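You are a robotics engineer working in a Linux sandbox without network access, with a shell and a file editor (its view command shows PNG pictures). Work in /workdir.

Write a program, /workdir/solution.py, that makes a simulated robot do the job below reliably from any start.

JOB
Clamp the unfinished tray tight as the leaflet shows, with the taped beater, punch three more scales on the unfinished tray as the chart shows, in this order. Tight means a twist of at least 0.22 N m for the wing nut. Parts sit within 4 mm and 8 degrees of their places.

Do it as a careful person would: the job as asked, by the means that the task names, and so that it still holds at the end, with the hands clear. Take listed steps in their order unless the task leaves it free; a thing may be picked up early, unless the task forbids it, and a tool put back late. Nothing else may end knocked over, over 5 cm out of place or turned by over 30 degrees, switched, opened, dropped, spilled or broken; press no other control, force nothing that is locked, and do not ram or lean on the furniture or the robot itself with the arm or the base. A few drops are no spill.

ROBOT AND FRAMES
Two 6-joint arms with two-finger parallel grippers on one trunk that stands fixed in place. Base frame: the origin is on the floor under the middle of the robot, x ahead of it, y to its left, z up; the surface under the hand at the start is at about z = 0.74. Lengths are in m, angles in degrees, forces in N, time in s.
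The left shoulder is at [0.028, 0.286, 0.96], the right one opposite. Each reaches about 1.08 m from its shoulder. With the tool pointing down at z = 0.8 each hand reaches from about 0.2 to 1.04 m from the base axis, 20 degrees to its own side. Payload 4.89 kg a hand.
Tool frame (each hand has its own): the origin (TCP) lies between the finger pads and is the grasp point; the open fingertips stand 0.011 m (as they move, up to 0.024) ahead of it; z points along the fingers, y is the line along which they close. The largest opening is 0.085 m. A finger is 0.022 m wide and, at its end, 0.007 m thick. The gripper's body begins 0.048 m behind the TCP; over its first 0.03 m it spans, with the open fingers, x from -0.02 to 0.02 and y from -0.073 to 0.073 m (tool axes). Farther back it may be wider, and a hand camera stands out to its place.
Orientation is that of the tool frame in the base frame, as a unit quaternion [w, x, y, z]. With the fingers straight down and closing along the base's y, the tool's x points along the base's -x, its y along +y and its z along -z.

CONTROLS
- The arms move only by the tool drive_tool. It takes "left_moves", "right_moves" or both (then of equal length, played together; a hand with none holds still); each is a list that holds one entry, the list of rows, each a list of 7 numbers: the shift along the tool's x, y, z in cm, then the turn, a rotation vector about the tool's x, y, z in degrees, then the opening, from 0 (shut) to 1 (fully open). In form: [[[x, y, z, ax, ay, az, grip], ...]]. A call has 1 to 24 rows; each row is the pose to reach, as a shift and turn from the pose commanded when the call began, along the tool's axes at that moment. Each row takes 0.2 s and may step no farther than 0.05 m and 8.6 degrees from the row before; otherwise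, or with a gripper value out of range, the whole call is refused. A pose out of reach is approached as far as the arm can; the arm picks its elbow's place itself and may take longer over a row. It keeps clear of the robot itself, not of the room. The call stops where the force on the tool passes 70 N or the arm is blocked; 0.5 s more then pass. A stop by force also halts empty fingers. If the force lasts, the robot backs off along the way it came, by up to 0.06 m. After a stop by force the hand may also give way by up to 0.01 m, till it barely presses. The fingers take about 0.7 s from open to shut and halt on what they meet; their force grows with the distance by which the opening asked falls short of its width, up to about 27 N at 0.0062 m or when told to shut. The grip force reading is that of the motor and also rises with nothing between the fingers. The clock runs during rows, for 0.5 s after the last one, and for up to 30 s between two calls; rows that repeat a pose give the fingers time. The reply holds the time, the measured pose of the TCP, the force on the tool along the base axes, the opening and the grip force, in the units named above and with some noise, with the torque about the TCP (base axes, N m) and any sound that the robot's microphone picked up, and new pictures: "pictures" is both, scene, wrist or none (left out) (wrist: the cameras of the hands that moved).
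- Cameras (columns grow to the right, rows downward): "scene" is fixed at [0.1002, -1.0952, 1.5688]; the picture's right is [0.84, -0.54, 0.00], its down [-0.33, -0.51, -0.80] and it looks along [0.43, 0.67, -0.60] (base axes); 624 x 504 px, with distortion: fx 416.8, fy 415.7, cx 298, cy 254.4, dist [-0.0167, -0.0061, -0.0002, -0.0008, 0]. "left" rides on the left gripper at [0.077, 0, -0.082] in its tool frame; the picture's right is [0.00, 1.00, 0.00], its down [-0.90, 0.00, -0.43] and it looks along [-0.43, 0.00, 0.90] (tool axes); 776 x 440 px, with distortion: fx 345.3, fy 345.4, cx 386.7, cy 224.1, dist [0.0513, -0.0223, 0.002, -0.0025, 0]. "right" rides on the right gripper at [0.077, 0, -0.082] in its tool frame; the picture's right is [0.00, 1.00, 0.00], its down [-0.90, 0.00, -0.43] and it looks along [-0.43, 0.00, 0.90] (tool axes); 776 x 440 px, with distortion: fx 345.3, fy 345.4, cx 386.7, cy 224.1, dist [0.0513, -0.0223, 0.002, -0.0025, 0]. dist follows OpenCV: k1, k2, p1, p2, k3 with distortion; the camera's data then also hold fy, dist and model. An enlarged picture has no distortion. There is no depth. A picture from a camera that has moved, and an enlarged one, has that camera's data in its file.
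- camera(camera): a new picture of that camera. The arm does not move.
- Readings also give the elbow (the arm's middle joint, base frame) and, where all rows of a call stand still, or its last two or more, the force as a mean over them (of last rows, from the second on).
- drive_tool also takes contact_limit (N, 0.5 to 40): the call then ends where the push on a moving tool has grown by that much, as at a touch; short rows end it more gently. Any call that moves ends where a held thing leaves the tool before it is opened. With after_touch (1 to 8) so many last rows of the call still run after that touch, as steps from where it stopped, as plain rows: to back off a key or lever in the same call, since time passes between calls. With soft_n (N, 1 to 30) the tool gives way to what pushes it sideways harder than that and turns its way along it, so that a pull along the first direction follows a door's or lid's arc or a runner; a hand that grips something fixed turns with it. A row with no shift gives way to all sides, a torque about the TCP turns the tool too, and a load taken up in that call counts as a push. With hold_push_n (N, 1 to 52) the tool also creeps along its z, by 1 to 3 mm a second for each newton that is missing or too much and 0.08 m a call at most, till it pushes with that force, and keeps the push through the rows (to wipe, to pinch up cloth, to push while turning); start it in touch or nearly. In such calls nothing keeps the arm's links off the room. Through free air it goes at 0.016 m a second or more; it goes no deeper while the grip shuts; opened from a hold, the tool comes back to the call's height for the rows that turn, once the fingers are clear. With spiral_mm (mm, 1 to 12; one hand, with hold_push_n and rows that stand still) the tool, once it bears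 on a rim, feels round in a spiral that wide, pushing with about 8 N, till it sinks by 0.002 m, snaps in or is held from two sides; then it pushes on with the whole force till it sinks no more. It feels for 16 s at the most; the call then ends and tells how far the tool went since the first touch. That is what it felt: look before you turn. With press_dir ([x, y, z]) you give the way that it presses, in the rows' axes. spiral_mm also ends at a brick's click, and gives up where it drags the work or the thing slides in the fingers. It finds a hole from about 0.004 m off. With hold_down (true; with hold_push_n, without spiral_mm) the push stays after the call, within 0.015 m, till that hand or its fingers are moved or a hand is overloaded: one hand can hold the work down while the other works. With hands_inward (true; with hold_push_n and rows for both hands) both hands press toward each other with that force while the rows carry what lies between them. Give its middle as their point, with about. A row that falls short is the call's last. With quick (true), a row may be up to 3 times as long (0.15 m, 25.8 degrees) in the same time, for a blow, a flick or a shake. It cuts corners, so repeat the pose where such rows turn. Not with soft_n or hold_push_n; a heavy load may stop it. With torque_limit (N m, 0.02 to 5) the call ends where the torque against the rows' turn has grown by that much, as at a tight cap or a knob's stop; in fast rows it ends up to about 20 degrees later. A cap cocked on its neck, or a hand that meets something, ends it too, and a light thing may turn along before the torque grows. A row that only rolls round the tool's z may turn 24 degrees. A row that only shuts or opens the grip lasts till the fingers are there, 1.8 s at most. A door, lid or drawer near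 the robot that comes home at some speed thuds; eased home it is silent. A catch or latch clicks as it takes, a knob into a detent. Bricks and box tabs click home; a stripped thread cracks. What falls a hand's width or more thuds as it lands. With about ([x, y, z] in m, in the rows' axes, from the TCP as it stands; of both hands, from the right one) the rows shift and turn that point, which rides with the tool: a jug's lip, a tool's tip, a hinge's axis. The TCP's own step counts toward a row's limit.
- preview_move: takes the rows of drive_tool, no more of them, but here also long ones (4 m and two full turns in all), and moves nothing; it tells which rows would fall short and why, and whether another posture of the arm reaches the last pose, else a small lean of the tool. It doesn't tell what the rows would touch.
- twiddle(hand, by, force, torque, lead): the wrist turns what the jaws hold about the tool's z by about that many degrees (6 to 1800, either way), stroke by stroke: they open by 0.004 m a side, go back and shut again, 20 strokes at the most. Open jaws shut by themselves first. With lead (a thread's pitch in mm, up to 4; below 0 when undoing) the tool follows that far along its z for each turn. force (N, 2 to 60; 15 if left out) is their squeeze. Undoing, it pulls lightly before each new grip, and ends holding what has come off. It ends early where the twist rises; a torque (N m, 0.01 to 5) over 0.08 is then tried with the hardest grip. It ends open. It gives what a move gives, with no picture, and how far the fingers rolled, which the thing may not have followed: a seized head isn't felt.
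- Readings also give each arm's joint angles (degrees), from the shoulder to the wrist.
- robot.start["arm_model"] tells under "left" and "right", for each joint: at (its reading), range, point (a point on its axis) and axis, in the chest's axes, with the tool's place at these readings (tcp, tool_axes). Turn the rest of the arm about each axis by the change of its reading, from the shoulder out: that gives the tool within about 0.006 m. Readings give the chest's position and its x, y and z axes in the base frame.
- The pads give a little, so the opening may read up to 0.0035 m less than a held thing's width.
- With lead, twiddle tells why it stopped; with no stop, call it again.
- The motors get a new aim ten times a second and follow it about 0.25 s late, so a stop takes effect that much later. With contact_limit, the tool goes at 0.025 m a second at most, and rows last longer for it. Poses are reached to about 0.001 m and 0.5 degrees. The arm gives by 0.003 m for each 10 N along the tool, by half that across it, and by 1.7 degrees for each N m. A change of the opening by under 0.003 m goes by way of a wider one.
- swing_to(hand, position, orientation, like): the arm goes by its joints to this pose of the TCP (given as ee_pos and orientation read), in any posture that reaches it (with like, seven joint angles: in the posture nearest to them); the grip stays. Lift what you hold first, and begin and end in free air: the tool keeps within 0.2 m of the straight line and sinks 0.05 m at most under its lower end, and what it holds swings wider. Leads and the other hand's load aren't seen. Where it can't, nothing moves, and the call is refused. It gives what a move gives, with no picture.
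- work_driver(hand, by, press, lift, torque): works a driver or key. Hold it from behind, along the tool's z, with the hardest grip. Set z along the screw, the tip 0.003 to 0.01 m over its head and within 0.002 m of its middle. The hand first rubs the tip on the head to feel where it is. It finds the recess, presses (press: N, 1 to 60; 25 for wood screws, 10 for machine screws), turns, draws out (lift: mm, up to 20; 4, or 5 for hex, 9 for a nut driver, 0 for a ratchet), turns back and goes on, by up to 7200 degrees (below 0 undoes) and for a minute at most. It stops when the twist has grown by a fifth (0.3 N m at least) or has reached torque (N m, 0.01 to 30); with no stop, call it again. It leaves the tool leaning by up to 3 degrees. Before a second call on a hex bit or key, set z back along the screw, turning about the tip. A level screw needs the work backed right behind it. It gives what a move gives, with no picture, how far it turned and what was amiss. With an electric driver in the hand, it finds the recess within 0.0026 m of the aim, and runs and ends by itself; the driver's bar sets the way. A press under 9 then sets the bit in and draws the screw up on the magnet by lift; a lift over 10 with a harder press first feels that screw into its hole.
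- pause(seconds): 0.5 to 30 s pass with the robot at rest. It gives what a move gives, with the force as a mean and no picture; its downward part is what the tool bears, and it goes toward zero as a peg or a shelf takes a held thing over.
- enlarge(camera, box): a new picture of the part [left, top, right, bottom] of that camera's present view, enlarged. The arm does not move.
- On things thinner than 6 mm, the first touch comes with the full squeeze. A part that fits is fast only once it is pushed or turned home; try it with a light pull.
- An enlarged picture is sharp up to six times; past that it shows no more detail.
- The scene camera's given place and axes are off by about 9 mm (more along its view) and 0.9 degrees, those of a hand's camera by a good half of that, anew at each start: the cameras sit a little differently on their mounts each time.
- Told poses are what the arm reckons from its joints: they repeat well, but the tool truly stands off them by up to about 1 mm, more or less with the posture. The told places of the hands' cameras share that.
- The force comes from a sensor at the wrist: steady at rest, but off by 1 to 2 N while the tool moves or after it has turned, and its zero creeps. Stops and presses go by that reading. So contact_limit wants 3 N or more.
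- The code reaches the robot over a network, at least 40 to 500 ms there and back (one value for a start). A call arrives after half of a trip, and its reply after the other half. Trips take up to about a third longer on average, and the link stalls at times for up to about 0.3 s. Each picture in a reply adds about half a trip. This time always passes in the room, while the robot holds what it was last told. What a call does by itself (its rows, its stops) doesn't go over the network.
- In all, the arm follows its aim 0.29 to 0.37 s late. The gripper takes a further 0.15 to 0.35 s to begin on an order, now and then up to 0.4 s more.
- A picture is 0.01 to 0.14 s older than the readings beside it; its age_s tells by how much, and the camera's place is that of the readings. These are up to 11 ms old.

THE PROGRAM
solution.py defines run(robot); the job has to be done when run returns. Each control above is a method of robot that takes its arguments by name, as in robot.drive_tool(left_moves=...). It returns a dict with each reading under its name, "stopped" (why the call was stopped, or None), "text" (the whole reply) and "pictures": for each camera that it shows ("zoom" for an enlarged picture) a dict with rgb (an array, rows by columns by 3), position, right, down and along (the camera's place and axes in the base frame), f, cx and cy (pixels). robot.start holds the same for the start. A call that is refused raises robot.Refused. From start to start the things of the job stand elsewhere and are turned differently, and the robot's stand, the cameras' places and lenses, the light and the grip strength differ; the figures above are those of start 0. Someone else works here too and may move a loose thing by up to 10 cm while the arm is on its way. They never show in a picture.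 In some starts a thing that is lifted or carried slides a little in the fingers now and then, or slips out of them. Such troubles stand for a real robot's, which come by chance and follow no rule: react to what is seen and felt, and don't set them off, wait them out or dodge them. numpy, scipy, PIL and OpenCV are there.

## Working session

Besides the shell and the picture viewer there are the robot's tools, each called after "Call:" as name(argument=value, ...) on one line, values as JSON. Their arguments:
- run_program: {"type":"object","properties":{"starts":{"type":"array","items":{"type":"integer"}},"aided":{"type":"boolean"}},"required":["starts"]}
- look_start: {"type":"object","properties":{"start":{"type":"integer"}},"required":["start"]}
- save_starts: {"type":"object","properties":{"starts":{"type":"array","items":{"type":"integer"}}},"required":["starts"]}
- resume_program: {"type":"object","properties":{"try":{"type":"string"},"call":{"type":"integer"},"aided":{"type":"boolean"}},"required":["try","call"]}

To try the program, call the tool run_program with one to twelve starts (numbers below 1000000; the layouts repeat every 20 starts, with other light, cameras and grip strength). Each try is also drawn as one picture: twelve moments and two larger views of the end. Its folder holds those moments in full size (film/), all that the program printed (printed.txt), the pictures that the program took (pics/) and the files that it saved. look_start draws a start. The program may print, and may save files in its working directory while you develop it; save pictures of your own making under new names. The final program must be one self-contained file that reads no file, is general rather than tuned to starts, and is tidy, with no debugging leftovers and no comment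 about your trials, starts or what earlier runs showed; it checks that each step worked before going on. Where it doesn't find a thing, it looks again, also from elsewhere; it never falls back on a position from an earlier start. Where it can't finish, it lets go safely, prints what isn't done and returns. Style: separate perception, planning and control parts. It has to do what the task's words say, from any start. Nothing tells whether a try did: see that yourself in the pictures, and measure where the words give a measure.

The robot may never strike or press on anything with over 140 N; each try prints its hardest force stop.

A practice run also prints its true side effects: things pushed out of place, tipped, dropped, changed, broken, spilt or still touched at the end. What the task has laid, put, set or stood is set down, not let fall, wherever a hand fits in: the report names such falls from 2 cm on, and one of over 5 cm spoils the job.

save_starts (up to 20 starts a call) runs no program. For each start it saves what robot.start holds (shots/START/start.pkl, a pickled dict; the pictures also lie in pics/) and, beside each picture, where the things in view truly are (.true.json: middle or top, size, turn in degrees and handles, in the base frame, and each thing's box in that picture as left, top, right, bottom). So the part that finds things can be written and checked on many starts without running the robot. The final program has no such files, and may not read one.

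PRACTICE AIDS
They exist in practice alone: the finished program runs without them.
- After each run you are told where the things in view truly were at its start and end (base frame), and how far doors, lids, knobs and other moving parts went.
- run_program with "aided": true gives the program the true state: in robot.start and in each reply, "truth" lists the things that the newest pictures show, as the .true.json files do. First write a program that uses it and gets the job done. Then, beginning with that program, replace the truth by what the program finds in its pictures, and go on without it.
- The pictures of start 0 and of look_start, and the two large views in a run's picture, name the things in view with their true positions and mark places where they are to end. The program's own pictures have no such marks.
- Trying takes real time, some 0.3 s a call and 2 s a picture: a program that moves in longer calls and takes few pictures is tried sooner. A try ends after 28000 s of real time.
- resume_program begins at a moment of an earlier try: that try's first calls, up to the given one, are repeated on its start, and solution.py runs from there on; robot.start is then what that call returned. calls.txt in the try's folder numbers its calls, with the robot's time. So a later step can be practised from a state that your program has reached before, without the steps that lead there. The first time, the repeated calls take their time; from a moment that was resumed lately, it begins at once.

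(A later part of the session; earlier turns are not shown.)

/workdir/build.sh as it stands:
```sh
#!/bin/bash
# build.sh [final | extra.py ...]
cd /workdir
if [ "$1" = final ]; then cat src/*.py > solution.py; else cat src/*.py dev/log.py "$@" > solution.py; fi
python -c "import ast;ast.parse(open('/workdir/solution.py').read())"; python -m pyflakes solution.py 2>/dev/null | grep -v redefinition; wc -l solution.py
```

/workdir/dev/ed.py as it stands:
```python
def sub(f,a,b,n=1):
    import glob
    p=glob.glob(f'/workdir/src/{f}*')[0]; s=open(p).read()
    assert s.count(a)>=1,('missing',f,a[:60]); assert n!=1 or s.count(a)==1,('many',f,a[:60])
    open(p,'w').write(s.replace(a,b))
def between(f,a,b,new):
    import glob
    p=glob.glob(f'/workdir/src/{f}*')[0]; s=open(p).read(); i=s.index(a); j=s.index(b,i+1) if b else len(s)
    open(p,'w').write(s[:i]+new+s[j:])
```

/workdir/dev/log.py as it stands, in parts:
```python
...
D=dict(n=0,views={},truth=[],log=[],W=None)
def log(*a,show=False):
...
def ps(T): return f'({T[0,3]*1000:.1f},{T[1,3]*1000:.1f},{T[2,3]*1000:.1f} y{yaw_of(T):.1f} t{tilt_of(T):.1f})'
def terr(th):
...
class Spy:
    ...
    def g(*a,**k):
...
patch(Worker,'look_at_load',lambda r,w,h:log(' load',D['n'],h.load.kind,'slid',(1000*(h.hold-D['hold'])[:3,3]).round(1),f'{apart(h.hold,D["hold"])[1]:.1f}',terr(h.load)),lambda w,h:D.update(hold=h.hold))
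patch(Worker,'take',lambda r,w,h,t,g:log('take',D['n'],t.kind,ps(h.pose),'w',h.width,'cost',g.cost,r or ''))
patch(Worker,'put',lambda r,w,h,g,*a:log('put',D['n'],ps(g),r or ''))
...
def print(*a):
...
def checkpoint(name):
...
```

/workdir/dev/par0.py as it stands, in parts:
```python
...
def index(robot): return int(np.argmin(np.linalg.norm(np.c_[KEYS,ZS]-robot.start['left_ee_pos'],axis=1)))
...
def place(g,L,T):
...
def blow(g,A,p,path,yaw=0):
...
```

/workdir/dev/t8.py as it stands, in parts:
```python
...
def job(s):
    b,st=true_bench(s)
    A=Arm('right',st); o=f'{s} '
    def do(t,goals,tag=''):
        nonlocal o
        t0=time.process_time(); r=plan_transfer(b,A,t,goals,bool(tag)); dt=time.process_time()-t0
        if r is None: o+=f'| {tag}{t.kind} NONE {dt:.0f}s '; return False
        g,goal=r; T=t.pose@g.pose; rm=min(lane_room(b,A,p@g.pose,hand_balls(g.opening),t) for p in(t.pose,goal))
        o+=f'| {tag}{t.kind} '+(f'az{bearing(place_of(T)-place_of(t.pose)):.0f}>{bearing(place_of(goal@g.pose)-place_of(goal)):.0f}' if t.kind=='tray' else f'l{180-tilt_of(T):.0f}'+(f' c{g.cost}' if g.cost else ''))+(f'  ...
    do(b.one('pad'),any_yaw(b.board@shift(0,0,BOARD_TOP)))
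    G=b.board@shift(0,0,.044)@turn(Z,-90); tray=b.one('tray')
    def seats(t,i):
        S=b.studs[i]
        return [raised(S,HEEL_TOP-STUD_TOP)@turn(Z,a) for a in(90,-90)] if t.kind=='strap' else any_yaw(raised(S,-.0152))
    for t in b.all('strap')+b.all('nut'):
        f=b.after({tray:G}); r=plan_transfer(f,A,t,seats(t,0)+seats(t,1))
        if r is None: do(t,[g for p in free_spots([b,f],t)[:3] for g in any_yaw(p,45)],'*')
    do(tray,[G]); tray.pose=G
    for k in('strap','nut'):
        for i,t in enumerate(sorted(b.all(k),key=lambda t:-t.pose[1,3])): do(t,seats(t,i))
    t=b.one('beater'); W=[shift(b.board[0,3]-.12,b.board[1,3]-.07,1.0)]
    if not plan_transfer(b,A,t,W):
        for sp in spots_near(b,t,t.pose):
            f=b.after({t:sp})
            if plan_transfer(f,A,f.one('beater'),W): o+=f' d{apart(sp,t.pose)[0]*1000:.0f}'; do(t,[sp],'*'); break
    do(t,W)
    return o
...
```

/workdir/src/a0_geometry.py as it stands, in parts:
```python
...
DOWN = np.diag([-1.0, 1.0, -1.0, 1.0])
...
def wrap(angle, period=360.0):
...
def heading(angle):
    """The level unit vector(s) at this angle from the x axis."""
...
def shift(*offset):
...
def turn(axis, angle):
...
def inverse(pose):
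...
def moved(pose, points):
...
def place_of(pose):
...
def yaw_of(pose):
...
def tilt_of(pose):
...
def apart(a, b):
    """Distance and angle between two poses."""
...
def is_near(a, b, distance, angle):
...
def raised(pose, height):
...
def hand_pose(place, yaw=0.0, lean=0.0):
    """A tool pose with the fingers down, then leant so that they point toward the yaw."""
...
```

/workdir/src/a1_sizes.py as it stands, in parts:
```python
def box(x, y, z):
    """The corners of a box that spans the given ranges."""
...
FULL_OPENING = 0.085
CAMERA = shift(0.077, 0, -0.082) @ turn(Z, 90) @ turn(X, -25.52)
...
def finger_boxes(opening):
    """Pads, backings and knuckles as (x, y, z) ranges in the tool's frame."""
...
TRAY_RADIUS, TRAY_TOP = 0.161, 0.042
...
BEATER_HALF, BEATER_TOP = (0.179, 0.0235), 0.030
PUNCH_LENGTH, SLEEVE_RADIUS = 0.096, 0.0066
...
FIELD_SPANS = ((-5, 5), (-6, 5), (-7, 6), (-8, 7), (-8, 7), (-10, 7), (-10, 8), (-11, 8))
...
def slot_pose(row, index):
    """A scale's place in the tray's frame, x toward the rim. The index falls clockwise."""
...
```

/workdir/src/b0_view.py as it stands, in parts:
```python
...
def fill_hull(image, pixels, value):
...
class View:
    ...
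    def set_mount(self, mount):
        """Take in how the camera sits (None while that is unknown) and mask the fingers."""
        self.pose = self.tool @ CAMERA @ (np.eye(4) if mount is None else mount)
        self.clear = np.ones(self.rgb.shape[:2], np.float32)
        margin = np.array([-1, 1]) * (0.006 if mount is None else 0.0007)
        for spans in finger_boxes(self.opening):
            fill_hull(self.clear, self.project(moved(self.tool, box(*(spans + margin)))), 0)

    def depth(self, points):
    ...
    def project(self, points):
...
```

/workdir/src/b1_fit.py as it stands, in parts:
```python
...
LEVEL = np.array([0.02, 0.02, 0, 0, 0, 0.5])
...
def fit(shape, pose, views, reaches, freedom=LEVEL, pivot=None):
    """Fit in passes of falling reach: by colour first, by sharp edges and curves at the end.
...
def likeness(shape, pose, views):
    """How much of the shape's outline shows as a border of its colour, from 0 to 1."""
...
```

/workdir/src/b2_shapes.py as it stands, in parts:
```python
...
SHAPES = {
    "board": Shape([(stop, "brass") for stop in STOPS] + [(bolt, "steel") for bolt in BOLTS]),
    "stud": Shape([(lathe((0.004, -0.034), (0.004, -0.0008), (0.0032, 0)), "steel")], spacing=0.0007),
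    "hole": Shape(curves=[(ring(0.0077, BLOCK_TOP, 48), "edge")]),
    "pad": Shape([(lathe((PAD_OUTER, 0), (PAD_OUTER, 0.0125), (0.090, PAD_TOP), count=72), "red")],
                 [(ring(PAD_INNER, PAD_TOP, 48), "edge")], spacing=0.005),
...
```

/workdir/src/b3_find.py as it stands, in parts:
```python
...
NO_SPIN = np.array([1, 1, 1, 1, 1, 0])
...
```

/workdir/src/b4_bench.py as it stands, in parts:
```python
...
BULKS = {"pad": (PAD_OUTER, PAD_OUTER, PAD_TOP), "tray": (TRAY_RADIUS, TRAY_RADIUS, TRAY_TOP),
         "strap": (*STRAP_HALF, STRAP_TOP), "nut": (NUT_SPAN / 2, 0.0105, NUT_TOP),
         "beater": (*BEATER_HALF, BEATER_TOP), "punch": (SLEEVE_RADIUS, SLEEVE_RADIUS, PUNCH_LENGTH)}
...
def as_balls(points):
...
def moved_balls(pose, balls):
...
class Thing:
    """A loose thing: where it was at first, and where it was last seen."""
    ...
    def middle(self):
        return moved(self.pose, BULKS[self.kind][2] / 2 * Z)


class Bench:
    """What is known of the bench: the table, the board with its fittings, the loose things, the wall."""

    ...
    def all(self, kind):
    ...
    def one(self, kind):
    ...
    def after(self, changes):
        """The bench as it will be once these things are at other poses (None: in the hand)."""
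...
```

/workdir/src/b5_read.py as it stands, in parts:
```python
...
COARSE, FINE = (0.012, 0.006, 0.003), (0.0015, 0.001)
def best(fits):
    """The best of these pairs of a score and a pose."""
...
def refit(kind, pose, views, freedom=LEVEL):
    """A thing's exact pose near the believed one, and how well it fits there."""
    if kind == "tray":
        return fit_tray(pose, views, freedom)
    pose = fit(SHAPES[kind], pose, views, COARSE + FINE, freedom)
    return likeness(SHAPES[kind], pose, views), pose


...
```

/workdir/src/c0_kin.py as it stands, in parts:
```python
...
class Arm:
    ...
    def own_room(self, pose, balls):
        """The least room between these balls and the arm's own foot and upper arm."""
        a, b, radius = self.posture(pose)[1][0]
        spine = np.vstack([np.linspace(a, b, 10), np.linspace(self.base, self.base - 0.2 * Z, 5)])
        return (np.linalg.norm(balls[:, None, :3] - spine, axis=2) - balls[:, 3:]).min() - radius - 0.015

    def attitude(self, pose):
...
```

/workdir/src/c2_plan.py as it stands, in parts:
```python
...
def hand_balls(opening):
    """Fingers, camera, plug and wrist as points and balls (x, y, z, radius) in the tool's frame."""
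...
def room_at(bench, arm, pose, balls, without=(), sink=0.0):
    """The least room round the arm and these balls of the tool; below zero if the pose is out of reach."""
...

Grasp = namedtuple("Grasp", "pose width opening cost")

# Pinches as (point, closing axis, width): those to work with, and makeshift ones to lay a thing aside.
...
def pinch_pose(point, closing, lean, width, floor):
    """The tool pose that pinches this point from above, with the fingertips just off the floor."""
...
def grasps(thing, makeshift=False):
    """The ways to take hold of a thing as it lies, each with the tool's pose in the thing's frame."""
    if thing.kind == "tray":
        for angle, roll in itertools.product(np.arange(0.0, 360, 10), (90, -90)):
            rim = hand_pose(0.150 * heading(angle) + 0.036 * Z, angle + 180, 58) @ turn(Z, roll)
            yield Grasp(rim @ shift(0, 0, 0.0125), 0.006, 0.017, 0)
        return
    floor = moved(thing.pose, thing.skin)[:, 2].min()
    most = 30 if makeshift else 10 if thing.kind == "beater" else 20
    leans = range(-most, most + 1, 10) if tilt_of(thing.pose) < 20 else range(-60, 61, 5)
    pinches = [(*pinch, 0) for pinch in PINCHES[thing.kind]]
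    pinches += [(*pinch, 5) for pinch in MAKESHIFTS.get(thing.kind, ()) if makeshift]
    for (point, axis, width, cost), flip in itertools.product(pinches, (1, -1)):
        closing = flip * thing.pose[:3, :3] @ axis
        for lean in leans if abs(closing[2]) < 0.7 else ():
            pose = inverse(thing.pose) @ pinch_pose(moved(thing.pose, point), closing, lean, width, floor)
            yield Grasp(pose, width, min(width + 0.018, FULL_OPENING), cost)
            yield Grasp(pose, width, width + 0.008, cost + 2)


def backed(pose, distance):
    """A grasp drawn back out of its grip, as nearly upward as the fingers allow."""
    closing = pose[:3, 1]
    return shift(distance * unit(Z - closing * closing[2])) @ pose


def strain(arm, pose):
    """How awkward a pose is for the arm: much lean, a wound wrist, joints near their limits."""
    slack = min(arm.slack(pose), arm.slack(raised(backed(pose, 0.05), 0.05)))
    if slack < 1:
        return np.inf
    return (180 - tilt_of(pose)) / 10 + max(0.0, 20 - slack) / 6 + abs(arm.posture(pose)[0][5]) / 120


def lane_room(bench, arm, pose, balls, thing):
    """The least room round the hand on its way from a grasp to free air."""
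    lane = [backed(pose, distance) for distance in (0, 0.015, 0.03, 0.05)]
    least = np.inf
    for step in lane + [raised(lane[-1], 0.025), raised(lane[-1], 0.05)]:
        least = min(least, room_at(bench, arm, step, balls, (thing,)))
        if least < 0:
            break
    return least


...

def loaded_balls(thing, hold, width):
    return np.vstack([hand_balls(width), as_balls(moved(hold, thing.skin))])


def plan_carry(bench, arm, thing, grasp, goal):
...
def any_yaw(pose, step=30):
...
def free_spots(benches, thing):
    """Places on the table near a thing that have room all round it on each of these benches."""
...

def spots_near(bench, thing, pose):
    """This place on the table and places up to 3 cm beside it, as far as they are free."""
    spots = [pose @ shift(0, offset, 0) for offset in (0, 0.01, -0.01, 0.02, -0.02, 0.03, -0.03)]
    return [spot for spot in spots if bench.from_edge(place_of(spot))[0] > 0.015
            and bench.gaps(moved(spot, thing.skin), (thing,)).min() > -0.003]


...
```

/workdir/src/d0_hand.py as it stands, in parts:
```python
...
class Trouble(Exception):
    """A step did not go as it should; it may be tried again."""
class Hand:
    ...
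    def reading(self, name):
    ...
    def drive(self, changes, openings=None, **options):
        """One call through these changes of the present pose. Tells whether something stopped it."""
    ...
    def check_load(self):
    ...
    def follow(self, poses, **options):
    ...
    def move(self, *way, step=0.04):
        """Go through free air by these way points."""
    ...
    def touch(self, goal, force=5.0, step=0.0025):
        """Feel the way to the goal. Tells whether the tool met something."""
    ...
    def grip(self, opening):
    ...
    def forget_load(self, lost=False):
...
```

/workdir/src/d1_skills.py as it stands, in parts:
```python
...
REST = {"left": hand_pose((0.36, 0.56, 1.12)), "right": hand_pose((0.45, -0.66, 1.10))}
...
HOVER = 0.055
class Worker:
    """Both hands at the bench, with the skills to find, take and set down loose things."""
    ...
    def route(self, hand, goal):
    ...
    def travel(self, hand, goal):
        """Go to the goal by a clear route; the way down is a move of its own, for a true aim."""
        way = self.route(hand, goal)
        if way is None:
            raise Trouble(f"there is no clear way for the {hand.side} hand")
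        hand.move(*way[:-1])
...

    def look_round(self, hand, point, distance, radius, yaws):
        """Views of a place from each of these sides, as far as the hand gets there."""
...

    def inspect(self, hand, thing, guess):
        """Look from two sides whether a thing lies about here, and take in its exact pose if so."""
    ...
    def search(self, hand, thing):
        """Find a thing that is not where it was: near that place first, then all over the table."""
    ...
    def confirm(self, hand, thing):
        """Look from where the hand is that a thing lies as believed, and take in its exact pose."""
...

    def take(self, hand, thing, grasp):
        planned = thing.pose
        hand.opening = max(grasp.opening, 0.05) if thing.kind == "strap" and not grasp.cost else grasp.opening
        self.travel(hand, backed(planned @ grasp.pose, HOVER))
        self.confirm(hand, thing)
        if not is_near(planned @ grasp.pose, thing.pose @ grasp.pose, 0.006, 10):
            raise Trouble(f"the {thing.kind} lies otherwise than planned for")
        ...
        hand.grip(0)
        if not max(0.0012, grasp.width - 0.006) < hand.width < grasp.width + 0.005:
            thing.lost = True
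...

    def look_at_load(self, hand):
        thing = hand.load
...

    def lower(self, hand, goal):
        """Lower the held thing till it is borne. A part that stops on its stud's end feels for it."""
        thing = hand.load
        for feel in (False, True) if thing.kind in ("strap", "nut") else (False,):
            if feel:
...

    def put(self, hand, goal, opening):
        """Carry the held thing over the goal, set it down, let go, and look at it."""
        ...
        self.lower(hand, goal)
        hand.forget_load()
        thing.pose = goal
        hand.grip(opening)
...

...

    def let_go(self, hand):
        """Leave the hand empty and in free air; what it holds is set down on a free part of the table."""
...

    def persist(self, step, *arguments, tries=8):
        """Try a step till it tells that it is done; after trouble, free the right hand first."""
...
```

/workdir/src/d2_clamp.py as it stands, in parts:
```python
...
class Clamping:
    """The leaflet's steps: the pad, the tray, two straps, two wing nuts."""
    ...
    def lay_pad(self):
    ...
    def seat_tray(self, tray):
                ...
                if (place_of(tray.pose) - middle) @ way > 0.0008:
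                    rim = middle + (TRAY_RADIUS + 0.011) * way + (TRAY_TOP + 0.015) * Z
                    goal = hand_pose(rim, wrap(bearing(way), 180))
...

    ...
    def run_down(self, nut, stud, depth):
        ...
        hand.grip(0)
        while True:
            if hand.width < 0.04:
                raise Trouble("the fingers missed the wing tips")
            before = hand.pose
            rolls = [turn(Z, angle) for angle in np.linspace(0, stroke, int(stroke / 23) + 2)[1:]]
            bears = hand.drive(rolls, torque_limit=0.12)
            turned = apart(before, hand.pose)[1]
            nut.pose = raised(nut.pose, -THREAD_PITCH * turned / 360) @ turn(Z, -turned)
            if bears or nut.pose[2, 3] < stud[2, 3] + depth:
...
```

```bash
cd /workdir/dev; cat > e.py <<'EOF'
from ed import *
# ---- planner
sub('c0','''        """The least room between these balls and the arm's own foot and upper arm."""''','''        """The least room between these balls and the arm's own upper arm, its foot, and the deck under it."""''')
sub('c0','''        return (np.linalg.norm(balls[:, None, :3] - spine, axis=2) - balls[:, 3:]).min() - radius - 0.015
''','''        to_arm = np.linalg.norm(balls[:, None, :3] - spine, axis=2).min(1) - radius - 0.015
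        to_deck = (balls[:, :3] - self.base - (0.11, np.inf, -0.16)).max(1)
        return (np.minimum(to_arm, to_deck) - balls[:, 3]).min()
''')
sub('c2','''Grasp = namedtuple("Grasp", "pose width opening cost")
''','''Grasp = namedtuple("Grasp", "pose width opening cost give", defaults=(0, 0.006))
SMALL = ("strap", "nut", "punch")
''')
sub('c2','''0.006, 0.017, 0)''','''0.006, 0.017)''')
between('c2','''    for (point, axis, width, cost), flip in''','def backed','''    for (point, axis, width, cost), flip in itertools.product(pinches, (1, -1)):
        closing = flip * thing.pose[:3, :3] @ axis
        if abs(closing[2]) > 0.7 or (thing.kind == "beater" and flip < 0 and not makeshift):
            continue
        for lean in leans:
            pose = inverse(thing.pose) @ pinch_pose(moved(thing.pose, point), closing, lean, width, floor)
            yield Grasp(pose, width, min(width + 0.018, FULL_OPENING), cost)
            yield Grasp(pose, width, width + 0.008, cost + 2)
    if makeshift and thing.kind in SMALL:
        yield from loose_grasps(thing, floor)


def loose_grasps(thing, floor):
    """Grasps from any side, for a small part in a tight place. It turns as the fingers shut on it."""
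    for closing, lean in itertools.product(heading(np.arange(0.0, 360, 15)), (0, 20, 35, 50, 62)):
        span = min(np.ptp(moved(thing.pose, thing.skin) @ closing), FULL_OPENING)
        pose = inverse(thing.pose) @ pinch_pose(thing.middle(), closing, lean, 0.012, floor)
        if span + 0.008 <= FULL_OPENING:
            yield Grasp(pose, span, span + 0.008, 15, span)


''')
between('c2','def lane_room','def loaded_balls','''def lane(pose):
    """The way from a grasp to free air."""
    poses = [backed(pose, distance) for distance in (0, 0.015, 0.03, 0.055)]
    return poses + [raised(poses[-1], 0.025), raised(poses[-1], 0.05)]


def lane_room(bench, arm, grasp, place, thing):
    """The least room round the open hand on its lane, with the thing at this place."""
    least, balls = np.inf, hand_balls(grasp.opening)
    for pose in lane(place @ grasp.pose):
        least = min(least, room_at(bench, arm, pose, balls, (thing,)))
        if least < 0:
            break
    return least


def comes_free(bench, thing, grasp):
    """Whether a small part that is drawn out along the lane gets past all that is over it."""
    skin = moved_balls(inverse(grasp.pose), as_balls(thing.skin))
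    return all(bench.room(moved_balls(pose, skin), (thing,)) > 0.001 for pose in lane(thing.pose @ grasp.pose)[3:])


def plan_transfer(bench, arm, thing, goals, makeshift=False):
    """The easiest grasp that serves to take a thing and to set it at one of the goals: (grasp, goal)."""
    options, rooms = [], {}

    def room(grasp, place):
        if (id(grasp), id(place)) not in rooms:
            rooms[id(grasp), id(place)] = lane_room(bench, arm, grasp, place, thing)
        return rooms[id(grasp), id(place)]

    for grasp in list(grasps(thing, makeshift)):
        cost = grasp.cost + strain(arm, thing.pose @ grasp.pose)
        if cost < np.inf and room(grasp, thing.pose) > 0:
            if thing.kind not in SMALL or comes_free(bench, thing, grasp):
                options += [(cost + strain(arm, goal @ grasp.pose) + apart(thing.pose, goal)[1] / 180, grasp, goal)
                            for goal in goals]
    options = sorted((option for option in options if option[0] < np.inf), key=lambda option: option[0])
    for wanted, extra_cost in ((0.008, 4), (0.004, np.inf), (0.0015, np.inf if makeshift else 0)):
        for cost, grasp, goal in options:
            if cost - options[0][0] < extra_cost and room(grasp, thing.pose) > wanted < room(grasp, goal):
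                if plan_carry(bench, arm, thing, grasp, goal):
                    return grasp, goal
                rooms[id(grasp), id(goal)] = -1.0
    return None


''')
sub('c2','''def spots_near(''','''def aside_goals(benches, thing, upright):
    """Poses on free spots of the table for a thing, either set upright or lying as it does."""
    lying = np.eye(4) if upright else shift(-thing.middle()) @ thing.pose
    lying = raised(lying, -moved(lying, thing.skin)[:, 2].min())
    return [goal @ lying for spot in free_spots(benches, thing)[:27:13] for goal in any_yaw(spot, 45)]


def spots_near(''')
# ---- skills
sub('d1','''        way = self.route(hand, goal)
        if way is None:''','''        other = self.left if hand is self.right else self.right
        if not other.load and goal is not REST[hand.side]:
            self.park(other)
        way = self.route(hand, goal)
        if way is None:''')
sub('d1','''"""Go to the goal by a clear route; the way down is a move of its own, for a true aim."""''','''"""Go to the goal by a clear route. The other hand gets out of the way first, if it is empty."""''')
sub('d1','''    def look_round(''','''    def park(self, hand):
        if not is_near(hand.pose, REST[hand.side], 0.02, 5):
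            self.travel(hand, REST[hand.side])

    def look_round(''')
sub('d1','grasp.width - 0.006) <','grasp.width - grasp.give) <')
sub('d1','''    def take(self, hand, thing, grasp):
''','''    def seize(self, hand, thing, grasp):
        """Go to a thing, see that it is still there, and shut the fingers on it."""
''')
sub('d1','''    def look_at_load(''','''    def take(self, hand, thing, grasp):
        self.seize(hand, thing, grasp)
        if thing.kind in SMALL and tilt_of(hand.pose) < 175 and not thing.is_standing():
            hand.move(backed(hand.pose, HOVER), step=0.02)

    def look_at_load(''')
sub('d1','if thing.kind in ("strap", "nut") else','if thing.kind in SMALL else')
sub('d1',"A part that stops on its stud's end feels for it.","A small one that stops early feels for its way.")
between('d1','''        hand.forget_load()
        thing.pose = goal''','    def let_go','''        self.release(hand, opening)
        thing.pose = goal
        if thing.kind == "tray":
            self.inspect(hand, thing, goal)
        else:
            self.confirm(hand, thing)

    def release(self, hand, opening):
        hand.forget_load()
        hand.grip(opening)
        hand.move(backed(hand.pose, HOVER), step=0.02)

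    def transfer(self, hands, thing, goals, makeshift=False):
        """Set a thing at one of the goals with the first of these hands that can. Tells whether one could."""
        for hand in hands:
            plan = plan_transfer(self.bench, hand.arm, thing, goals, makeshift)
            if plan:
                grasp, goal = plan
                self.take(hand, thing, grasp)
                self.put(hand, goal, grasp.opening)
                return True
        return False

    def lay_aside(self, thing, benches):
        for upright in (False,) if thing.kind == "punch" else (True, False):
            if self.transfer((self.right, self.left), thing, aside_goals(benches, thing, upright), makeshift=True):
                return
        raise Trouble(f"there is no way to take the {thing.kind}")

    def bring(self, thing, goals, distance, angle, hands=None):
        """One try at having a thing lie at one of its goals; it is laid aside first if it lies badly."""
        if thing.lost:
            self.search(self.right, thing)
        if not any(is_near(thing.pose, goal, distance, angle) for goal in goals):
            if not self.transfer(hands or (self.right,), thing, goals):
                self.lay_aside(thing, [self.bench])
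        return not thing.lost and any(is_near(thing.pose, goal, distance, angle) for goal in goals)

''')
between('d1','    def persist',None,'''    def free_hands(self):
        for hand in (self.right, self.left):
            with contextlib.suppress(Trouble):
                self.let_go(hand)

    def persist(self, step, *arguments, tries=8):
        """Try a step till it tells that it is done; after trouble, free the hands first."""
        for _ in range(tries):
            try:
                if step(*arguments):
                    return
            except Trouble as trouble:
                print(f"Trying again: {trouble}.")
                self.free_hands()
        raise Trouble("it did not work in several tries")


''')
sub('b4','''        return moved(self.pose, BULKS[self.kind][2] / 2 * Z)
''','''        return moved(self.pose, BULKS[self.kind][2] / 2 * Z)

    def is_standing(self):
        return self.kind == "punch" and tilt_of(self.pose) < 20
''')
sub('b5','''    pose = fit(SHAPES[kind], pose, views, COARSE + FINE, freedom)
''','''    if kind == "punch" and tilt_of(pose) < 20:
        kind, freedom = "standing punch", LEVEL * NO_SPIN
    pose = fit(SHAPES[kind], pose, views, COARSE + FINE, freedom)
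''')
sub('b0','''        margin = np.array([-1, 1]) * (0.006 if mount is None else 0.0007)
        for spans in finger_boxes(self.opening):
            fill_hull(self.clear, self.project(moved(self.tool, box(*(spans + margin)))), 0)
''','''        self.hide(self.tool, finger_boxes(self.opening), 0.006 if mount is None else 0.0007)

    def hide(self, pose, boxes, margin):
        """Mask what these boxes cover."""
        for spans in boxes:
            fill_hull(self.clear, self.project(moved(pose, box(*(spans + np.array([-margin, margin]))))), 0)
''')
# ---- clamp
sub('d2','(TRAY_RADIUS + 0.011)','(TRAY_RADIUS + 0.0092)')
between('d2','''        while True:
            if hand.width < 0.04:''','''            turned = apart''','''        while True:
            if hand.width < 0.04:
                raise Trouble("the fingers missed the wing tips")
            before, idle = hand.pose, hand.reading("ft_torque")[2]
            rolls = [turn(Z, angle) for angle in np.linspace(0, stroke, int(stroke / 23) + 2)[1:]]
            bears = hand.drive(rolls, torque_limit=0.22)
            bears = bears or hand.width < 0.04 or hand.reading("ft_torque")[2] - idle > 0.16
''')
EOF
python e.py
cat > ../src/b6_cuts.py <<'EOF'
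# ---- The punch on the tray, and its cuts ----------------------------------------------

SHIFT_ONLY = np.array([0.003, 0.003, 0, 0, 0, 0])


def tie_to_tray(view, tray):
    """Shift a view so that the chasing shows exactly where the tray is believed to be."""
    seen = fit(SHAPES["chasing"], tray, [view], (0.0025, 0.0015, 0.0008), SHIFT_ONLY)
    view.pose = tray @ inverse(seen) @ view.pose


def locate_punch(pose, view, holder, floor=None):
    """How well the held punch fits the other hand's view, and its pose. floor: the height that its tip is on."""
    shape, between_pads = SHAPES["punch"], np.array([0.01, 0, 0.01, 0, 0.2, 0])
    fits = [fit(shape, pose, [view], reaches, between_pads, holder) for reaches in (COARSE + FINE, (0.003, *FINE))]
    score, pose = best((likeness(shape, pose, [view]), pose) for pose in fits)
    if floor is not None:
        ray = place_of(pose) - place_of(view.pose)
        pose = shift(ray * (floor - pose[2, 3]) / ray[2]) @ pose
    return score, pose


def cut_share(view, slot):
    return 1.0


EOF
cat > ../src/d3_punch.py <<'EOF'
# ---- Punching the scales ---------------------------------------------------------------

PUNCH_GRASP = Grasp(hand_pose(0.060 * Z, 45, 55) @ shift(0, 0, -0.012), 0.0122, 0.034)
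STRIKING_SPOT, LEVELLING_SPOT = 0.08, -0.12
SWING = np.array([0.294, 0.147, 0, 0.147]) - 0.082
BLOWS = 5


class Punching:
    """The chart's steps. The left hand stands the punch on the tray, the right one swings the beater."""

    def __init__(self, worker):
        self.worker, self.bench, self.left, self.right = worker, worker.bench, worker.left, worker.right
        self.tray, self.punch, self.beater = map(self.bench.one, ("tray", "punch", "beater"))
        self.beater_grasp = None

    def take_beater(self):
        if self.beater.lost:
            self.worker.search(self.right, self.beater)
        plan = plan_transfer(self.bench, self.right.arm, self.beater, [REST["right"] @ DOWN])
        if plan is None:
            self.worker.lay_aside(self.beater, [self.bench])
            return False
        self.beater_grasp = plan[0]
        self.worker.take(self.right, self.beater, self.beater_grasp)
        self.worker.park(self.right)
        return True

    def twist_punch(self, yaw):
        """Turn the punch in its block, pinched at its head, till its round side faces this way."""
        hand, change = self.left, wrap(yaw - yaw_of(self.punch.pose))
        if abs(change) > 8:
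            flat = 45 * round((-30 - change / 2 - yaw_of(self.punch.pose)) / 45)
            self.worker.seize(hand, self.punch, Grasp(hand_pose(0.098 * Z, flat), 0.011, 0.03))
            hand.move(hand.pose @ turn(Z, -change))
            self.worker.release(hand, 0.03)

    def take_punch(self):
        self.twist_punch(-90)
        self.worker.take(self.left, self.punch, PUNCH_GRASP)
        self.left.move(raised(self.left.pose, 0.05), step=0.012)

    def beater_over(self, slot, spot):
        """The level beater, across the left hand and a little away from it, with this spot on the punch."""
        return slot @ turn(Z, 135) @ shift(-spot, -0.006, PUNCH_LENGTH)

    def look_at_slot(self, slot, height, radius):
        """A view past the beater of a place this high over a slot, tied to the chasing round it."""
        hand = self.right
        lookout = self.beater_over(slot, 0.10) @ shift(0, -0.125, 0.06) @ DOWN
        if not is_near(hand.pose, lookout, 0.005, 2):
            self.worker.travel(hand, lookout)
        view = hand.view(place_of(slot) + height * Z, radius)
        view.hide(self.beater.pose, [[(-half, half) for half in BEATER_HALF] + [(0, BEATER_TOP)]], 0.004)
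        view.hide(self.left.pose, finger_boxes(self.left.width), 0.002)
        tie_to_tray(view, self.tray.pose)
        return view

    def look_at_punch(self, slot, touching):
        view = self.look_at_slot(slot, 0.045 if touching else 0.07, 0.05 if touching else 0.07)
        score, pose = locate_punch(self.punch.pose, view, self.left.pose, slot[2, 3] if touching else None)
        self.punch.pose, self.left.hold = pose, inverse(self.left.pose) @ pose

    def stand_punch(self, slot):
        """Stand the punch upright on a slot, lightly pressed on, and see that it is truly there."""
        hand = self.left
        for _ in range(3):
            hand.move(raised(slot, 0.006) @ inverse(hand.hold), step=0.012)
            if not hand.touch(raised(slot, -0.006) @ inverse(hand.hold), 3.0, 0.001):
                raise Trouble("the punch does not meet the tray")
            hand.follow([raised(hand.pose, -0.001)])
            self.look_at_punch(slot, touching=True)
            if is_near(self.punch.pose, slot, 0.0006, 3):
                return
            hand.follow([raised(hand.pose, 0.005)])
        raise Trouble("the punch does not come to stand on its place")

    def strike(self, slot):
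        """One blow. It knocks the beater's head up between the fingers, so its butt is pressed back after."""
        hand = self.right
        self.worker.look_at_load(hand)
        contact = self.beater_over(slot, STRIKING_SPOT) @ inverse(hand.hold)
        swing = [raised(contact, height) @ turn(Y, -150 * height) for height in SWING]
        hand.move(raised(hand.pose, 0.03), swing[0])
        hand.move(swing[0])
        if hand.follow(swing[1:], quick=True):
            raise Trouble("the blow was stopped")
        self.left.check_load()
        press = self.beater_over(slot, LEVELLING_SPOT) @ inverse(hand.hold)
        hand.move(raised(contact, 0.12), raised(press, 0.12), press, press, raised(press, 0.04))


EOF
sed -i "s/^patch(Worker,'take'/patch(Worker,'seize'/" log.py
cat >> log.py <<'EOF'
_lp=locate_punch
def locate_punch(pose,view,holder,floor=None):
    r=_lp(pose,view,holder,floor); t=Thing('punch',r[1]); L=D['W'].left
    D['views'][D['n']]['extra']=dict(holder=holder,width=L.width,floor=floor)
    log(' punch',D['n'],f'{r[0]:.2f}',ps(r[1]),'moved',(1000*(r[1]-pose)[:3,3]).round(1),'tie',(1000*(view.pose-view.tool@CAMERA@D['W'].right.mount)[:2,3]).round(1),terr(t),'F',L.reading('ft_force'))
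    return r
EOF
cat > x2.py <<'EOF'
def quick_setup(robot):
    w=Worker(robot); w.persist(look_over,w,tries=3); c=Clamping(w); c.lay_pad()
    w.persist(w.bring,w.bench.one('tray'),[c.tray_seat],.011,5); return w,c
def experiment(robot):
    w,c=quick_setup(robot); p=Punching(w); L,R=w.left,w.right
    w.persist(p.take_beater); p.take_punch(); checkpoint('tools')
    for row in(2,):
        slot=p.tray.pose@slot_pose(row,FIELD_SPANS[row][0]-1); log('slot',ps(slot))
        w.travel(L,raised(slot,.04)@inverse(L.hold)); L.view(place_of(p.punch.pose)+.012*Z,.025); p.look_at_punch(slot,False)
        for n in(1,1,1,1,1,2):
            try: p.stand_punch(slot)
            except Trouble as e: log(e); L.touch(raised(L.pose,-.01),3,.001); L.follow([raised(L.pose,-.001)])
            for k in range(n): p.strike(slot)
            p.look_at_punch(slot,True)
            L.move(raised(L.pose,.03)); p.look_at_slot(slot,0,.025); log('cut',D['n']); L.view(place_of(slot),.012)
EOF
cd ..; ./build.sh dev/x2.py; cd dev; export OMP_NUM_THREADS=1
python - <<'EOF'
s=open('t8.py').read()
s=s.replace("lane_room(b,A,p@g.pose,hand_balls(g.opening),t)","lane_room(b,A,g,p,t)").replace("[g for p in free_spots([b,f],t)[:3] for g in any_yaw(p,45)]","aside_goals([b,f],t,True)")
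i=s.index("        for sp in spots_near"); j=s.index("    do(t,W)")
s=s[:i]+"        do(t,aside_goals([b],t,True),'*')\n"+s[j:]
s=s.replace("W=[shift(b.board[0,3]-.12,b.board[1,3]-.07,1.0)]","W=[REST['right']@DOWN]")
open('t8.py','w').write(s)
EOF
python t8.py | sed 's/| pad l0 //'
```

```text
1991 solution.py
0 2s | *strap l0 c7 | tray az-140>-40 r4 | strap l0 | strap l0 | nut l0 c2 | nut l20 | *beater l17 c5 r5 | beater l0 
1 2s | *strap l0 | *strap l10 | *nut l10 c5 | tray az-115>-110 r4 | strap l0 | strap l0 | nut l0 | nut l0 | beater l0 
2 2s | *strap l0 c5 r5 | *nut l0 c5 4s | tray az-59>120 r4 | strap l0 | strap l0 | nut l10 | nut l10 | *beater l24 c5 3s | beater NONE 0s 
3 2s | *strap l0 3s | *nut l0 5s | tray az-176>-70 r4 | strap l0 | strap l0 | nut l0 | nut l0 | beater l0 c2 
4 2s | *strap l0 c2 5s | *strap l0 c5 2s | tray az77>70 r4 | strap l0 | strap l0 | nut l0 | nut l10 r5 | *beater l0 c5 4s | beater l0 
5 | *strap l0 3s | tray az88>120 r4 | strap l0 | strap l0 c2 | nut l0 c2 | nut l0 | beater l0 
6 | *strap l0 c7 | *strap l0 c2 r4 | tray az-131>140 r4 | strap l0 | strap l0 | nut l0 | nut l0 | beater l0 
7 | *strap l0 5s | *strap l0 4s | tray az-133>-70 r4 | strap l0 | strap l0 | nut l0 | nut l0 | *beater l14 c7 r4 | beater l0 
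8 | *strap l0 c2 2s | tray az108>110 r4 | strap l0 | strap l10 | nut l0 | nut l0 | beater l10 
9 | *nut l0 5s | tray az-114>-60 r4 | strap l0 c2 | strap l10 | nut l0 | nut l0 | *beater l14 c5 4s | beater NONE 0s 
10 | *strap l0 4s | *strap l10 | *nut l0 3s | tray az-125>-50 r4 | strap l0 | strap l0 | nut l0 | nut l0 | *beater l14 c5 3s | beater l0 
11 2s | *strap l10 c5 | tray az151>120 r4 | strap l0 | strap l10 | nut l0 | nut l0 | beater l0 c2 
12 | *strap l0 2s | *strap l0 c5 4s | *nut l0 6s | tray az-115>-60 r4 | strap l0 | strap l0 | nut l0 | nut l0 r6 | beater l0 
13 2s | *strap l0 4s | tray az169>160 r4 | strap l0 | strap l10 | nut l0 c2 r4 | nut l0 | beater l0 
14 2s | *nut l0 c5 3s | *nut l10 c5 | tray az-140>-40 r4 | strap l20 | strap l20 c2 | nut l0 | nut l0 | beater l10 c2 
15 3s | tray az130>-40 r4 | strap l20 c2 | strap l0 | nut l10 | nut l0 | *beater l10 c5 4s | beater l0 
16 2s | *strap l10 c5 2s | tray az160>-50 r4 | strap l0 | strap l20 | nut l0 | nut l10 c2 | beater l0 
17 2s | *strap l0 5s | *strap l10 3s | *nut l0 c5 2s | tray az-131>-40 r4 | strap l0 | strap l0 | nut l0 | nut l0 | beater l10 r5 
18 2s | *nut l0 c5 5s | *nut l0 4s | tray az-81>110 r4 | strap l0 | strap l0 | nut l10 | nut l0 | beater l0 
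19 2s | *strap l0 3s | tray az-147>180 r4 | strap l0 | strap l10 c2 | nut l0 | nut l20 | beater l0 c2 
```

```bash
cd /workdir/dev; cat > e.py <<'EOF'
from ed import *
sub('c2','''    return [goal @ lying for spot in free_spots(benches, thing)[:27:13] for goal in any_yaw(spot, 45)]
''','''    yaws = (-45, 0, 45) if upright and thing.kind == "beater" else range(0, 360, 45)
    return [spot @ turn(Z, yaw) @ lying for spot in free_spots(benches, thing)[:27:13] for yaw in yaws]
''')
EOF
python e.py; export OMP_NUM_THREADS=1; python t8.py 2 9 | grep -o "\*beater.*"; cd ..; ./build.sh dev/x2.py
```

```text
*beater l24 c5 | beater l0 
*beater l14 c5 3s | beater l0 
1992 solution.py
```

Call:
run_program(starts=[28,21,25,32], aided=true)

```text
start 28: the program ran to its end; ended at 246 s after 89 calls; force stops 0; side effects: bench punch tipped; picture: runs/042_start28/film.png
truly, at the start (base frame, m): ring pad middle [0.694, -0.155, 0.747], turned -172.0 degrees; unfinished tray middle [0.729, -0.612, 0.761], turned -92.0 degrees; clamp strap middle [0.304, -0.046, 0.746], turned -41.0 degrees; clamp strap middle [0.349, -0.402, 0.746], turned -36.0 degrees; wing nut middle [0.294, 0.052, 0.753], turned 45.0 degrees; wing nut middle [0.454, -0.404, 0.753], turned 147.0 degrees; taped beater middle [0.524, 0.15, 0.755], turned -8.0 degrees; orange punch middle [0.639, 0.03, 0.796], turned 0.0 degrees; clamping leaflet middle [0.914, -0.184, 0.873], turned -90.0 degrees
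truly, at the end (base frame, m): ring pad middle [0.455, -0.13, 0.777], turned -172.0 degrees; unfinished tray middle [0.454, -0.133, 0.805], turned -92.0 degrees; clamp strap middle [0.304, -0.046, 0.746], turned -41.0 degrees; clamp strap middle [0.349, -0.402, 0.746], turned -36.0 degrees; wing nut middle [0.294, 0.052, 0.753], turned 45.0 degrees; wing nut middle [0.454, -0.404, 0.753], turned 147.0 degrees; taped beater middle [0.471, -0.66, 1.091], turned 0.0 degrees; orange punch middle [0.378, -0.156, 0.803], turned -105.0 degrees
EXC check_load Trouble('the punch slipped out of the fingers')
 245.6 end calls 89 cpu 37

start 21: the program ran to its end; ended at 384 s after 183 calls; force stops 0; side effects: bench punch is still touched; picture: runs/042_start21/film.png
truly, at the start (base frame, m): ring pad middle [0.687, -0.352, 0.747], turned 176.0 degrees; unfinished tray middle [0.623, -0.68, 0.761], turned -95.0 degrees; clamp strap middle [0.303, -0.113, 0.746], turned -155.0 degrees; clamp strap middle [0.292, -0.262, 0.746], turned -82.0 degrees; wing nut middle [0.34, 0.051, 0.753], turned 64.0 degrees; wing nut middle [0.279, -0.402, 0.753], turned -172.0 degrees; taped beater middle [0.594, 0.044, 0.755], turned -16.0 degrees; orange punch middle [0.639, -0.07, 0.796], turned 0.0 degrees
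truly, at the end (base frame, m): ring pad middle [0.456, -0.231, 0.777], turned 176.0 degrees; unfinished tray middle [0.454, -0.226, 0.805], turned -89.0 degrees; clamp strap middle [0.303, -0.113, 0.746], turned -155.0 degrees; clamp strap middle [0.292, -0.262, 0.746], turned -82.0 degrees; wing nut middle [0.34, 0.051, 0.753], turned 64.0 degrees; wing nut middle [0.279, -0.402, 0.753], turned -172.0 degrees; taped beater middle [0.335, -0.338, 1.092], turned 5.0 degrees; orange punch middle [0.395, -0.295, 0.843], turned -131.0 degrees
EXC move Trouble('the right hand was stopped on its way')
 384.3 end calls 183 cpu 38

start 25: the program ran to its end; ended at 476 s after 210 calls; force stops 0; side effects: bench punch is still touched; the machine was left at fault (fault bench tray); picture: runs/042_start25/film.png
truly, at the start (base frame, m): ring pad middle [0.72, -0.182, 0.747], turned 137.0 degrees; unfinished tray middle [0.747, -0.68, 0.761], turned -122.0 degrees; clamp strap middle [0.352, -0.114, 0.746], turned 168.0 degrees; clamp strap middle [0.349, -0.346, 0.746], turned -88.0 degrees; wing nut middle [0.339, 0.009, 0.753], turned 149.0 degrees; wing nut middle [0.393, -0.466, 0.753], turned -131.0 degrees; taped beater middle [0.577, 0.122, 0.755], turned 2.0 degrees; orange punch middle [0.689, -0.02, 0.796], turned 0.0 degrees
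truly, at the end (base frame, m): ring pad middle [0.506, -0.18, 0.777], turned 135.0 degrees; unfinished tray middle [0.504, -0.184, 0.805], turned -91.0 degrees; clamp strap middle [0.352, -0.114, 0.746], turned 168.0 degrees; clamp strap middle [0.349, -0.346, 0.746], turned -88.0 degrees; wing nut middle [0.339, 0.009, 0.753], turned 149.0 degrees; wing nut middle [0.393, -0.466, 0.753], turned -131.0 degrees; taped beater middle [0.376, -0.384, 0.936], turned 2.0 degrees; orange punch middle [0.441, -0.254, 0.872], turned -132.0 degrees
121 the pad slipped out of the fingers.
 474.7 end calls 210 cpu 42

start 32: the program ran to its end; ended at 417 s after 186 calls; force stops 0; side effects: bench punch is still touched; picture: runs/042_start32/film.png
truly, at the start (base frame, m): ring pad middle [0.794, -0.092, 0.747], turned -71.0 degrees; unfinished tray middle [0.866, -0.556, 0.761], turned -145.0 degrees; clamp strap middle [0.409, -0.212, 0.746], turned 165.0 degrees; clamp strap middle [0.407, -0.107, 0.746], turned 129.0 degrees; wing nut middle [0.406, 0.024, 0.753], turned 84.0 degrees; wing nut middle [0.391, -0.301, 0.753], turned -14.0 degrees; taped beater middle [0.663, 0.21, 0.755], turned 1.0 degrees; orange punch middle [0.739, 0.08, 0.796], turned 0.0 degrees
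truly, at the end (base frame, m): ring pad middle [0.556, -0.081, 0.777], turned -67.0 degrees; unfinished tray middle [0.553, -0.078, 0.805], turned -90.0 degrees; clamp strap middle [0.409, -0.212, 0.746], turned 165.0 degrees; clamp strap middle [0.407, -0.107, 0.746], turned 129.0 degrees; wing nut middle [0.406, 0.024, 0.753], turned 84.0 degrees; wing nut middle [0.391, -0.301, 0.753], turned -14.0 degrees; taped beater middle [0.436, -0.283, 0.94], turned 4.0 degrees; orange punch middle [0.493, -0.143, 0.872], turned -130.0 degrees
 415.9 end calls 186 cpu 39
```

```bash
cd /workdir; for s in 25; do echo == $s; grep -v "contact_limit\|  touch" runs/042_start$s/log.txt | sed -n '/confirm.*beater/,$p' | cut -c1-190 | head -60; done; echo; tail -12 runs/042_start21/log.txt | head -1; grep -B6 EXC runs/042_start21/log.txt | cut -c1-190;  grep -B6 EXC runs/042_start28/log.txt | cut -c1-190
```

```text
== 25
 233.3  confirm 86 beater 0.79 (576.2,121.7,740.0 y2.7 t0.0) err[-0.8 -0.3  0. ] yaw0.7 tilt 0.0/0 
 240.7 take 89 beater (556.3,121.2,764.6 y-177.3 t179.7) w 0.0468 cost 0 
 256.2  confirm 93 punch 0.72 (687.7,-19.5,748.0 y0.0 t0.0) err[-1.3  0.5  0. ] yaw0.0 tilt 0.0/2 
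 263.1 take 96 punch (687.5,-19.6,846.0 y180.0 t179.8) w 0.01 cost 0 
 277.1  confirm 102 punch 0.78 (689.6,-16.8,748.2 y-89.9 t0.5) err[0.5 0.8 0.2] yaw0.1 tilt 0.5/3 
 283.9 take 105 punch (682.3,-11.4,815.3 y135.3 t125.1) w 0.0123 cost 0 
 286.3 == checkpoint tools 106
 286.3 slot (443.8,-250.8,795.0 y-132.8 t0.0)
 297.2  punch 111 0.00 (443.9,-251.0,835.3 y-132.9 t0.2) moved [0. 0. 0.] tie [ 0.  -1.1] err[0.9 1.1 0.3] yaw-0.9 tilt 0.2/3 F [0.1 0.9 0.3]
 303.6  punch 115 0.00 (443.8,-250.9,795.0 y-132.8 t0.3) moved [ 0.1  0.1 -0.1] tie [-0.2 -1. ] err[ 0.7  1.3 -0. ] yaw-0.8 tilt 0.3/3 F [-0.4  0.1  3. ]
 303.6  load 116 beater slid [-0.1  0.3  0.1] 0.0 err[-1.1 -0.2  2. ] yaw-0.2 tilt 0.2/2
 319.8  punch 122 0.00 (444.3,-250.0,795.0 y-132.8 t0.3) moved [ 0.1  0.1 -0.1] tie [ 0.3 -1.1] err[ 1.1  0.9 -0. ] yaw-0.8 tilt 0.3/3 F [-0.2  0.3  3.4]
 322.1 cut 124
 329.0  punch 129 0.00 (444.0,-251.0,795.0 y-133.2 t0.1) moved [-0.2 -0.2  0.3] tie [ 0.2 -1.1] err[ 0.  1. -0.] yaw-0.2 tilt 0.1/3 F [0.7 0.6 2.1]
 329.0  load 130 beater slid [-2.7 -0.1  2.7] 0.7 err[ 0.3 -0.1 -1.4] yaw0.2 tilt 0.7/0
 345.3  punch 136 0.00 (444.6,-250.9,795.0 y-133.2 t0.2) moved [ 0.1  0.1 -0.1] tie [ 0.1 -0.8] err[ 0.5  1.3 -0. ] yaw-0.2 tilt 0.2/3 F [0.1 0.3 2.6]
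 347.5 cut 138
 353.8  punch 143 0.00 (445.2,-249.8,795.0 y-132.8 t0.2) moved [ 1.4  1.2 -2. ] tie [-0.1 -0.9] err[ 2.2  2.3 -0. ] yaw-0.8 tilt 0.2/3 F [-0.2 -0.1  2.7]
 360.9  punch 148 0.00 (443.8,-250.6,795.0 y-132.8 t0.2) moved [ 0.1  0.1 -0.1] tie [-0.1 -0.9] err[ 2.8  2.5 -0. ] yaw-0.8 tilt 0.2/3 F [0.  0.  3.4]
 360.9  load 149 beater slid [-1.3 -0.2  0.4] 2.3 err[ 0.1 -0.6 -1.2] yaw-0.2 tilt 2.7/2
 377.1  punch 155 0.00 (444.6,-249.9,795.0 y-133.0 t0.2) moved [ 0.1  0.1 -0.2] tie [-0.1 -1.4] err[ 2.4  3.  -0. ] yaw-1.0 tilt 0.2/3 F [-0.3  0.   3.7]
 379.4 cut 157
 385.7  punch 162 0.00 (444.6,-249.6,795.0 y-133.0 t0.1) moved [ 1.   0.8 -1.4] tie [-0.  -1.3] err[ 3.5  3.4 -0. ] yaw-1.0 tilt 0.1/3 F [-0.1 -0.6  2.8]
 392.9  punch 167 0.00 (443.9,-251.2,795.0 y-132.9 t0.4) moved [ 0.  0. -0.] tie [ 0.  -1.3] err[ 3.9  3.2 -0. ] yaw-0.9 tilt 0.4/3 F [ 1.1 -0.2  3.4]
 392.9  load 168 beater slid [-0.5 -0.  -0. ] 0.0 err[-1.6 -0.9  1.7] yaw0.2 tilt 2.8/1
 409.2  punch 174 0.00 (444.0,-251.0,795.0 y-132.8 t0.1) moved [ 0.   0.  -0.1] tie [ 0.4 -0.8] err[ 3.  3. -0.] yaw-0.8 tilt 0.1/3 F [0.5 0.  4.3]
 411.5 cut 176
 418.1  punch 181 0.00 (443.5,-250.9,795.0 y-132.9 t0.2) moved [-0. -0.  0.] tie [ 0.3 -1. ] err[ 2.7  3.2 -0. ] yaw-0.9 tilt 0.2/3 F [-0.2  0.7  1.7]
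 418.1  load 182 beater slid [-2.8  0.1  1.8] 0.9 err[ 0.1  0.  -0.6] yaw-0.2 tilt 4.0/3
 434.4  punch 188 0.00 (443.4,-250.8,795.0 y-132.9 t0.0) moved [ 0.1  0.1 -0.1] tie [-0.2 -1.4] err[ 2.4  3.2 -0. ] yaw-0.9 tilt 0.0/3 F [0.6 0.8 3. ]
 436.7 cut 190
 443.4  punch 195 0.00 (443.9,-251.1,795.0 y-132.8 t0.1) moved [ 0.1  0.1 -0.1] tie [ 0.2 -1.2] err[ 3.   2.9 -0. ] yaw-0.8 tilt 0.1/3 F [-0.2  0.7  2. ]
 443.4  load 196 beater slid [-1.7  0.  -1.3] 2.6 err[-0.3 -0.2 -0.9] yaw0.3 tilt 6.3/6
 456.5  load 201 beater slid [ 0.7 -0.2  0.1] 0.0 err[-1.  -0.8 -2.7] yaw0.1 tilt 0.2/3
 472.5  punch 207 0.00 (444.2,-250.7,795.0 y-132.8 t0.0) moved [ 0.1  0.1 -0.2] tie [ 0.4 -1.1] err[ 3.1  3.3 -0. ] yaw-0.8 tilt 0.0/2 F [0.1 0.6 3. ]
 474.7 cut 209
 474.7 end calls 210 cpu 42

         ~~~~~~~~~~~~~~~~~~~~~~~~~~~~~~~~~~~~~^^^^^^^^^^^^
 374.0  punch 176 0.00 (395.1,-296.2,795.0 y-131.0 t0.4) moved [ 0.  0. -0.] tie [ 0.1 -0.1] err[-0.2 -0.1 -0. ] yaw0.0 tilt 0.4/2 F [-0.1  0.2  2.2]
 376.6    call 179 ['contact_limit'] stopped in row 10 (left hand): the force on the tool changed by as much as was asked; the commanded pose now l 
 379.5   touch True left [0.6 0.1 6.1] F [ 0.2 -0.2  1.1]
 380.5  punch 181 0.00 (395.1,-295.7,795.0 y-130.9 t0.3) moved [ 0.1  0.1 -0.1] tie [ 0.2 -0.2] err[ 0.3 -0.5 -0. ] yaw0.1 tilt 0.3/2 F [-0.1  0.1  2.8]
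 380.5  load 182 beater slid [ 8.7 -0.5  9.3] 17.3 err[-19.8  -3.4   0.3] yaw-1.1 tilt 8.9/8
 380.5    call 183 [] stopped in row 11 (right hand): the arm was blocked (forearm on the robot's body); the commanded pose is now t 
 384.3 EXC Traceback (most recent call last):
 229.7  confirm 83 punch 0.77 (642.6,30.3,748.0 y-89.8 t0.6) err[ 3.8 -1.3  0. ] yaw0.2 tilt 0.6/2 
 234.5   touch False left [ 0.5 -0.6 -0.2] F [-0.2  0.  -0.2]
 236.3 take 86 punch (636.4,36.7,814.6 y136.3 t124.7) w 0.0124 cost 0 
 238.6 == checkpoint tools 87
 238.6 slot (393.1,-200.6,795.0 y-132.8 t0.0)
 238.6    call 88 [] stopped in row 19 (left hand): the held thing left the tool; the commanded pose is now the measured one 
 245.6 EXC Traceback (most recent call last):
```

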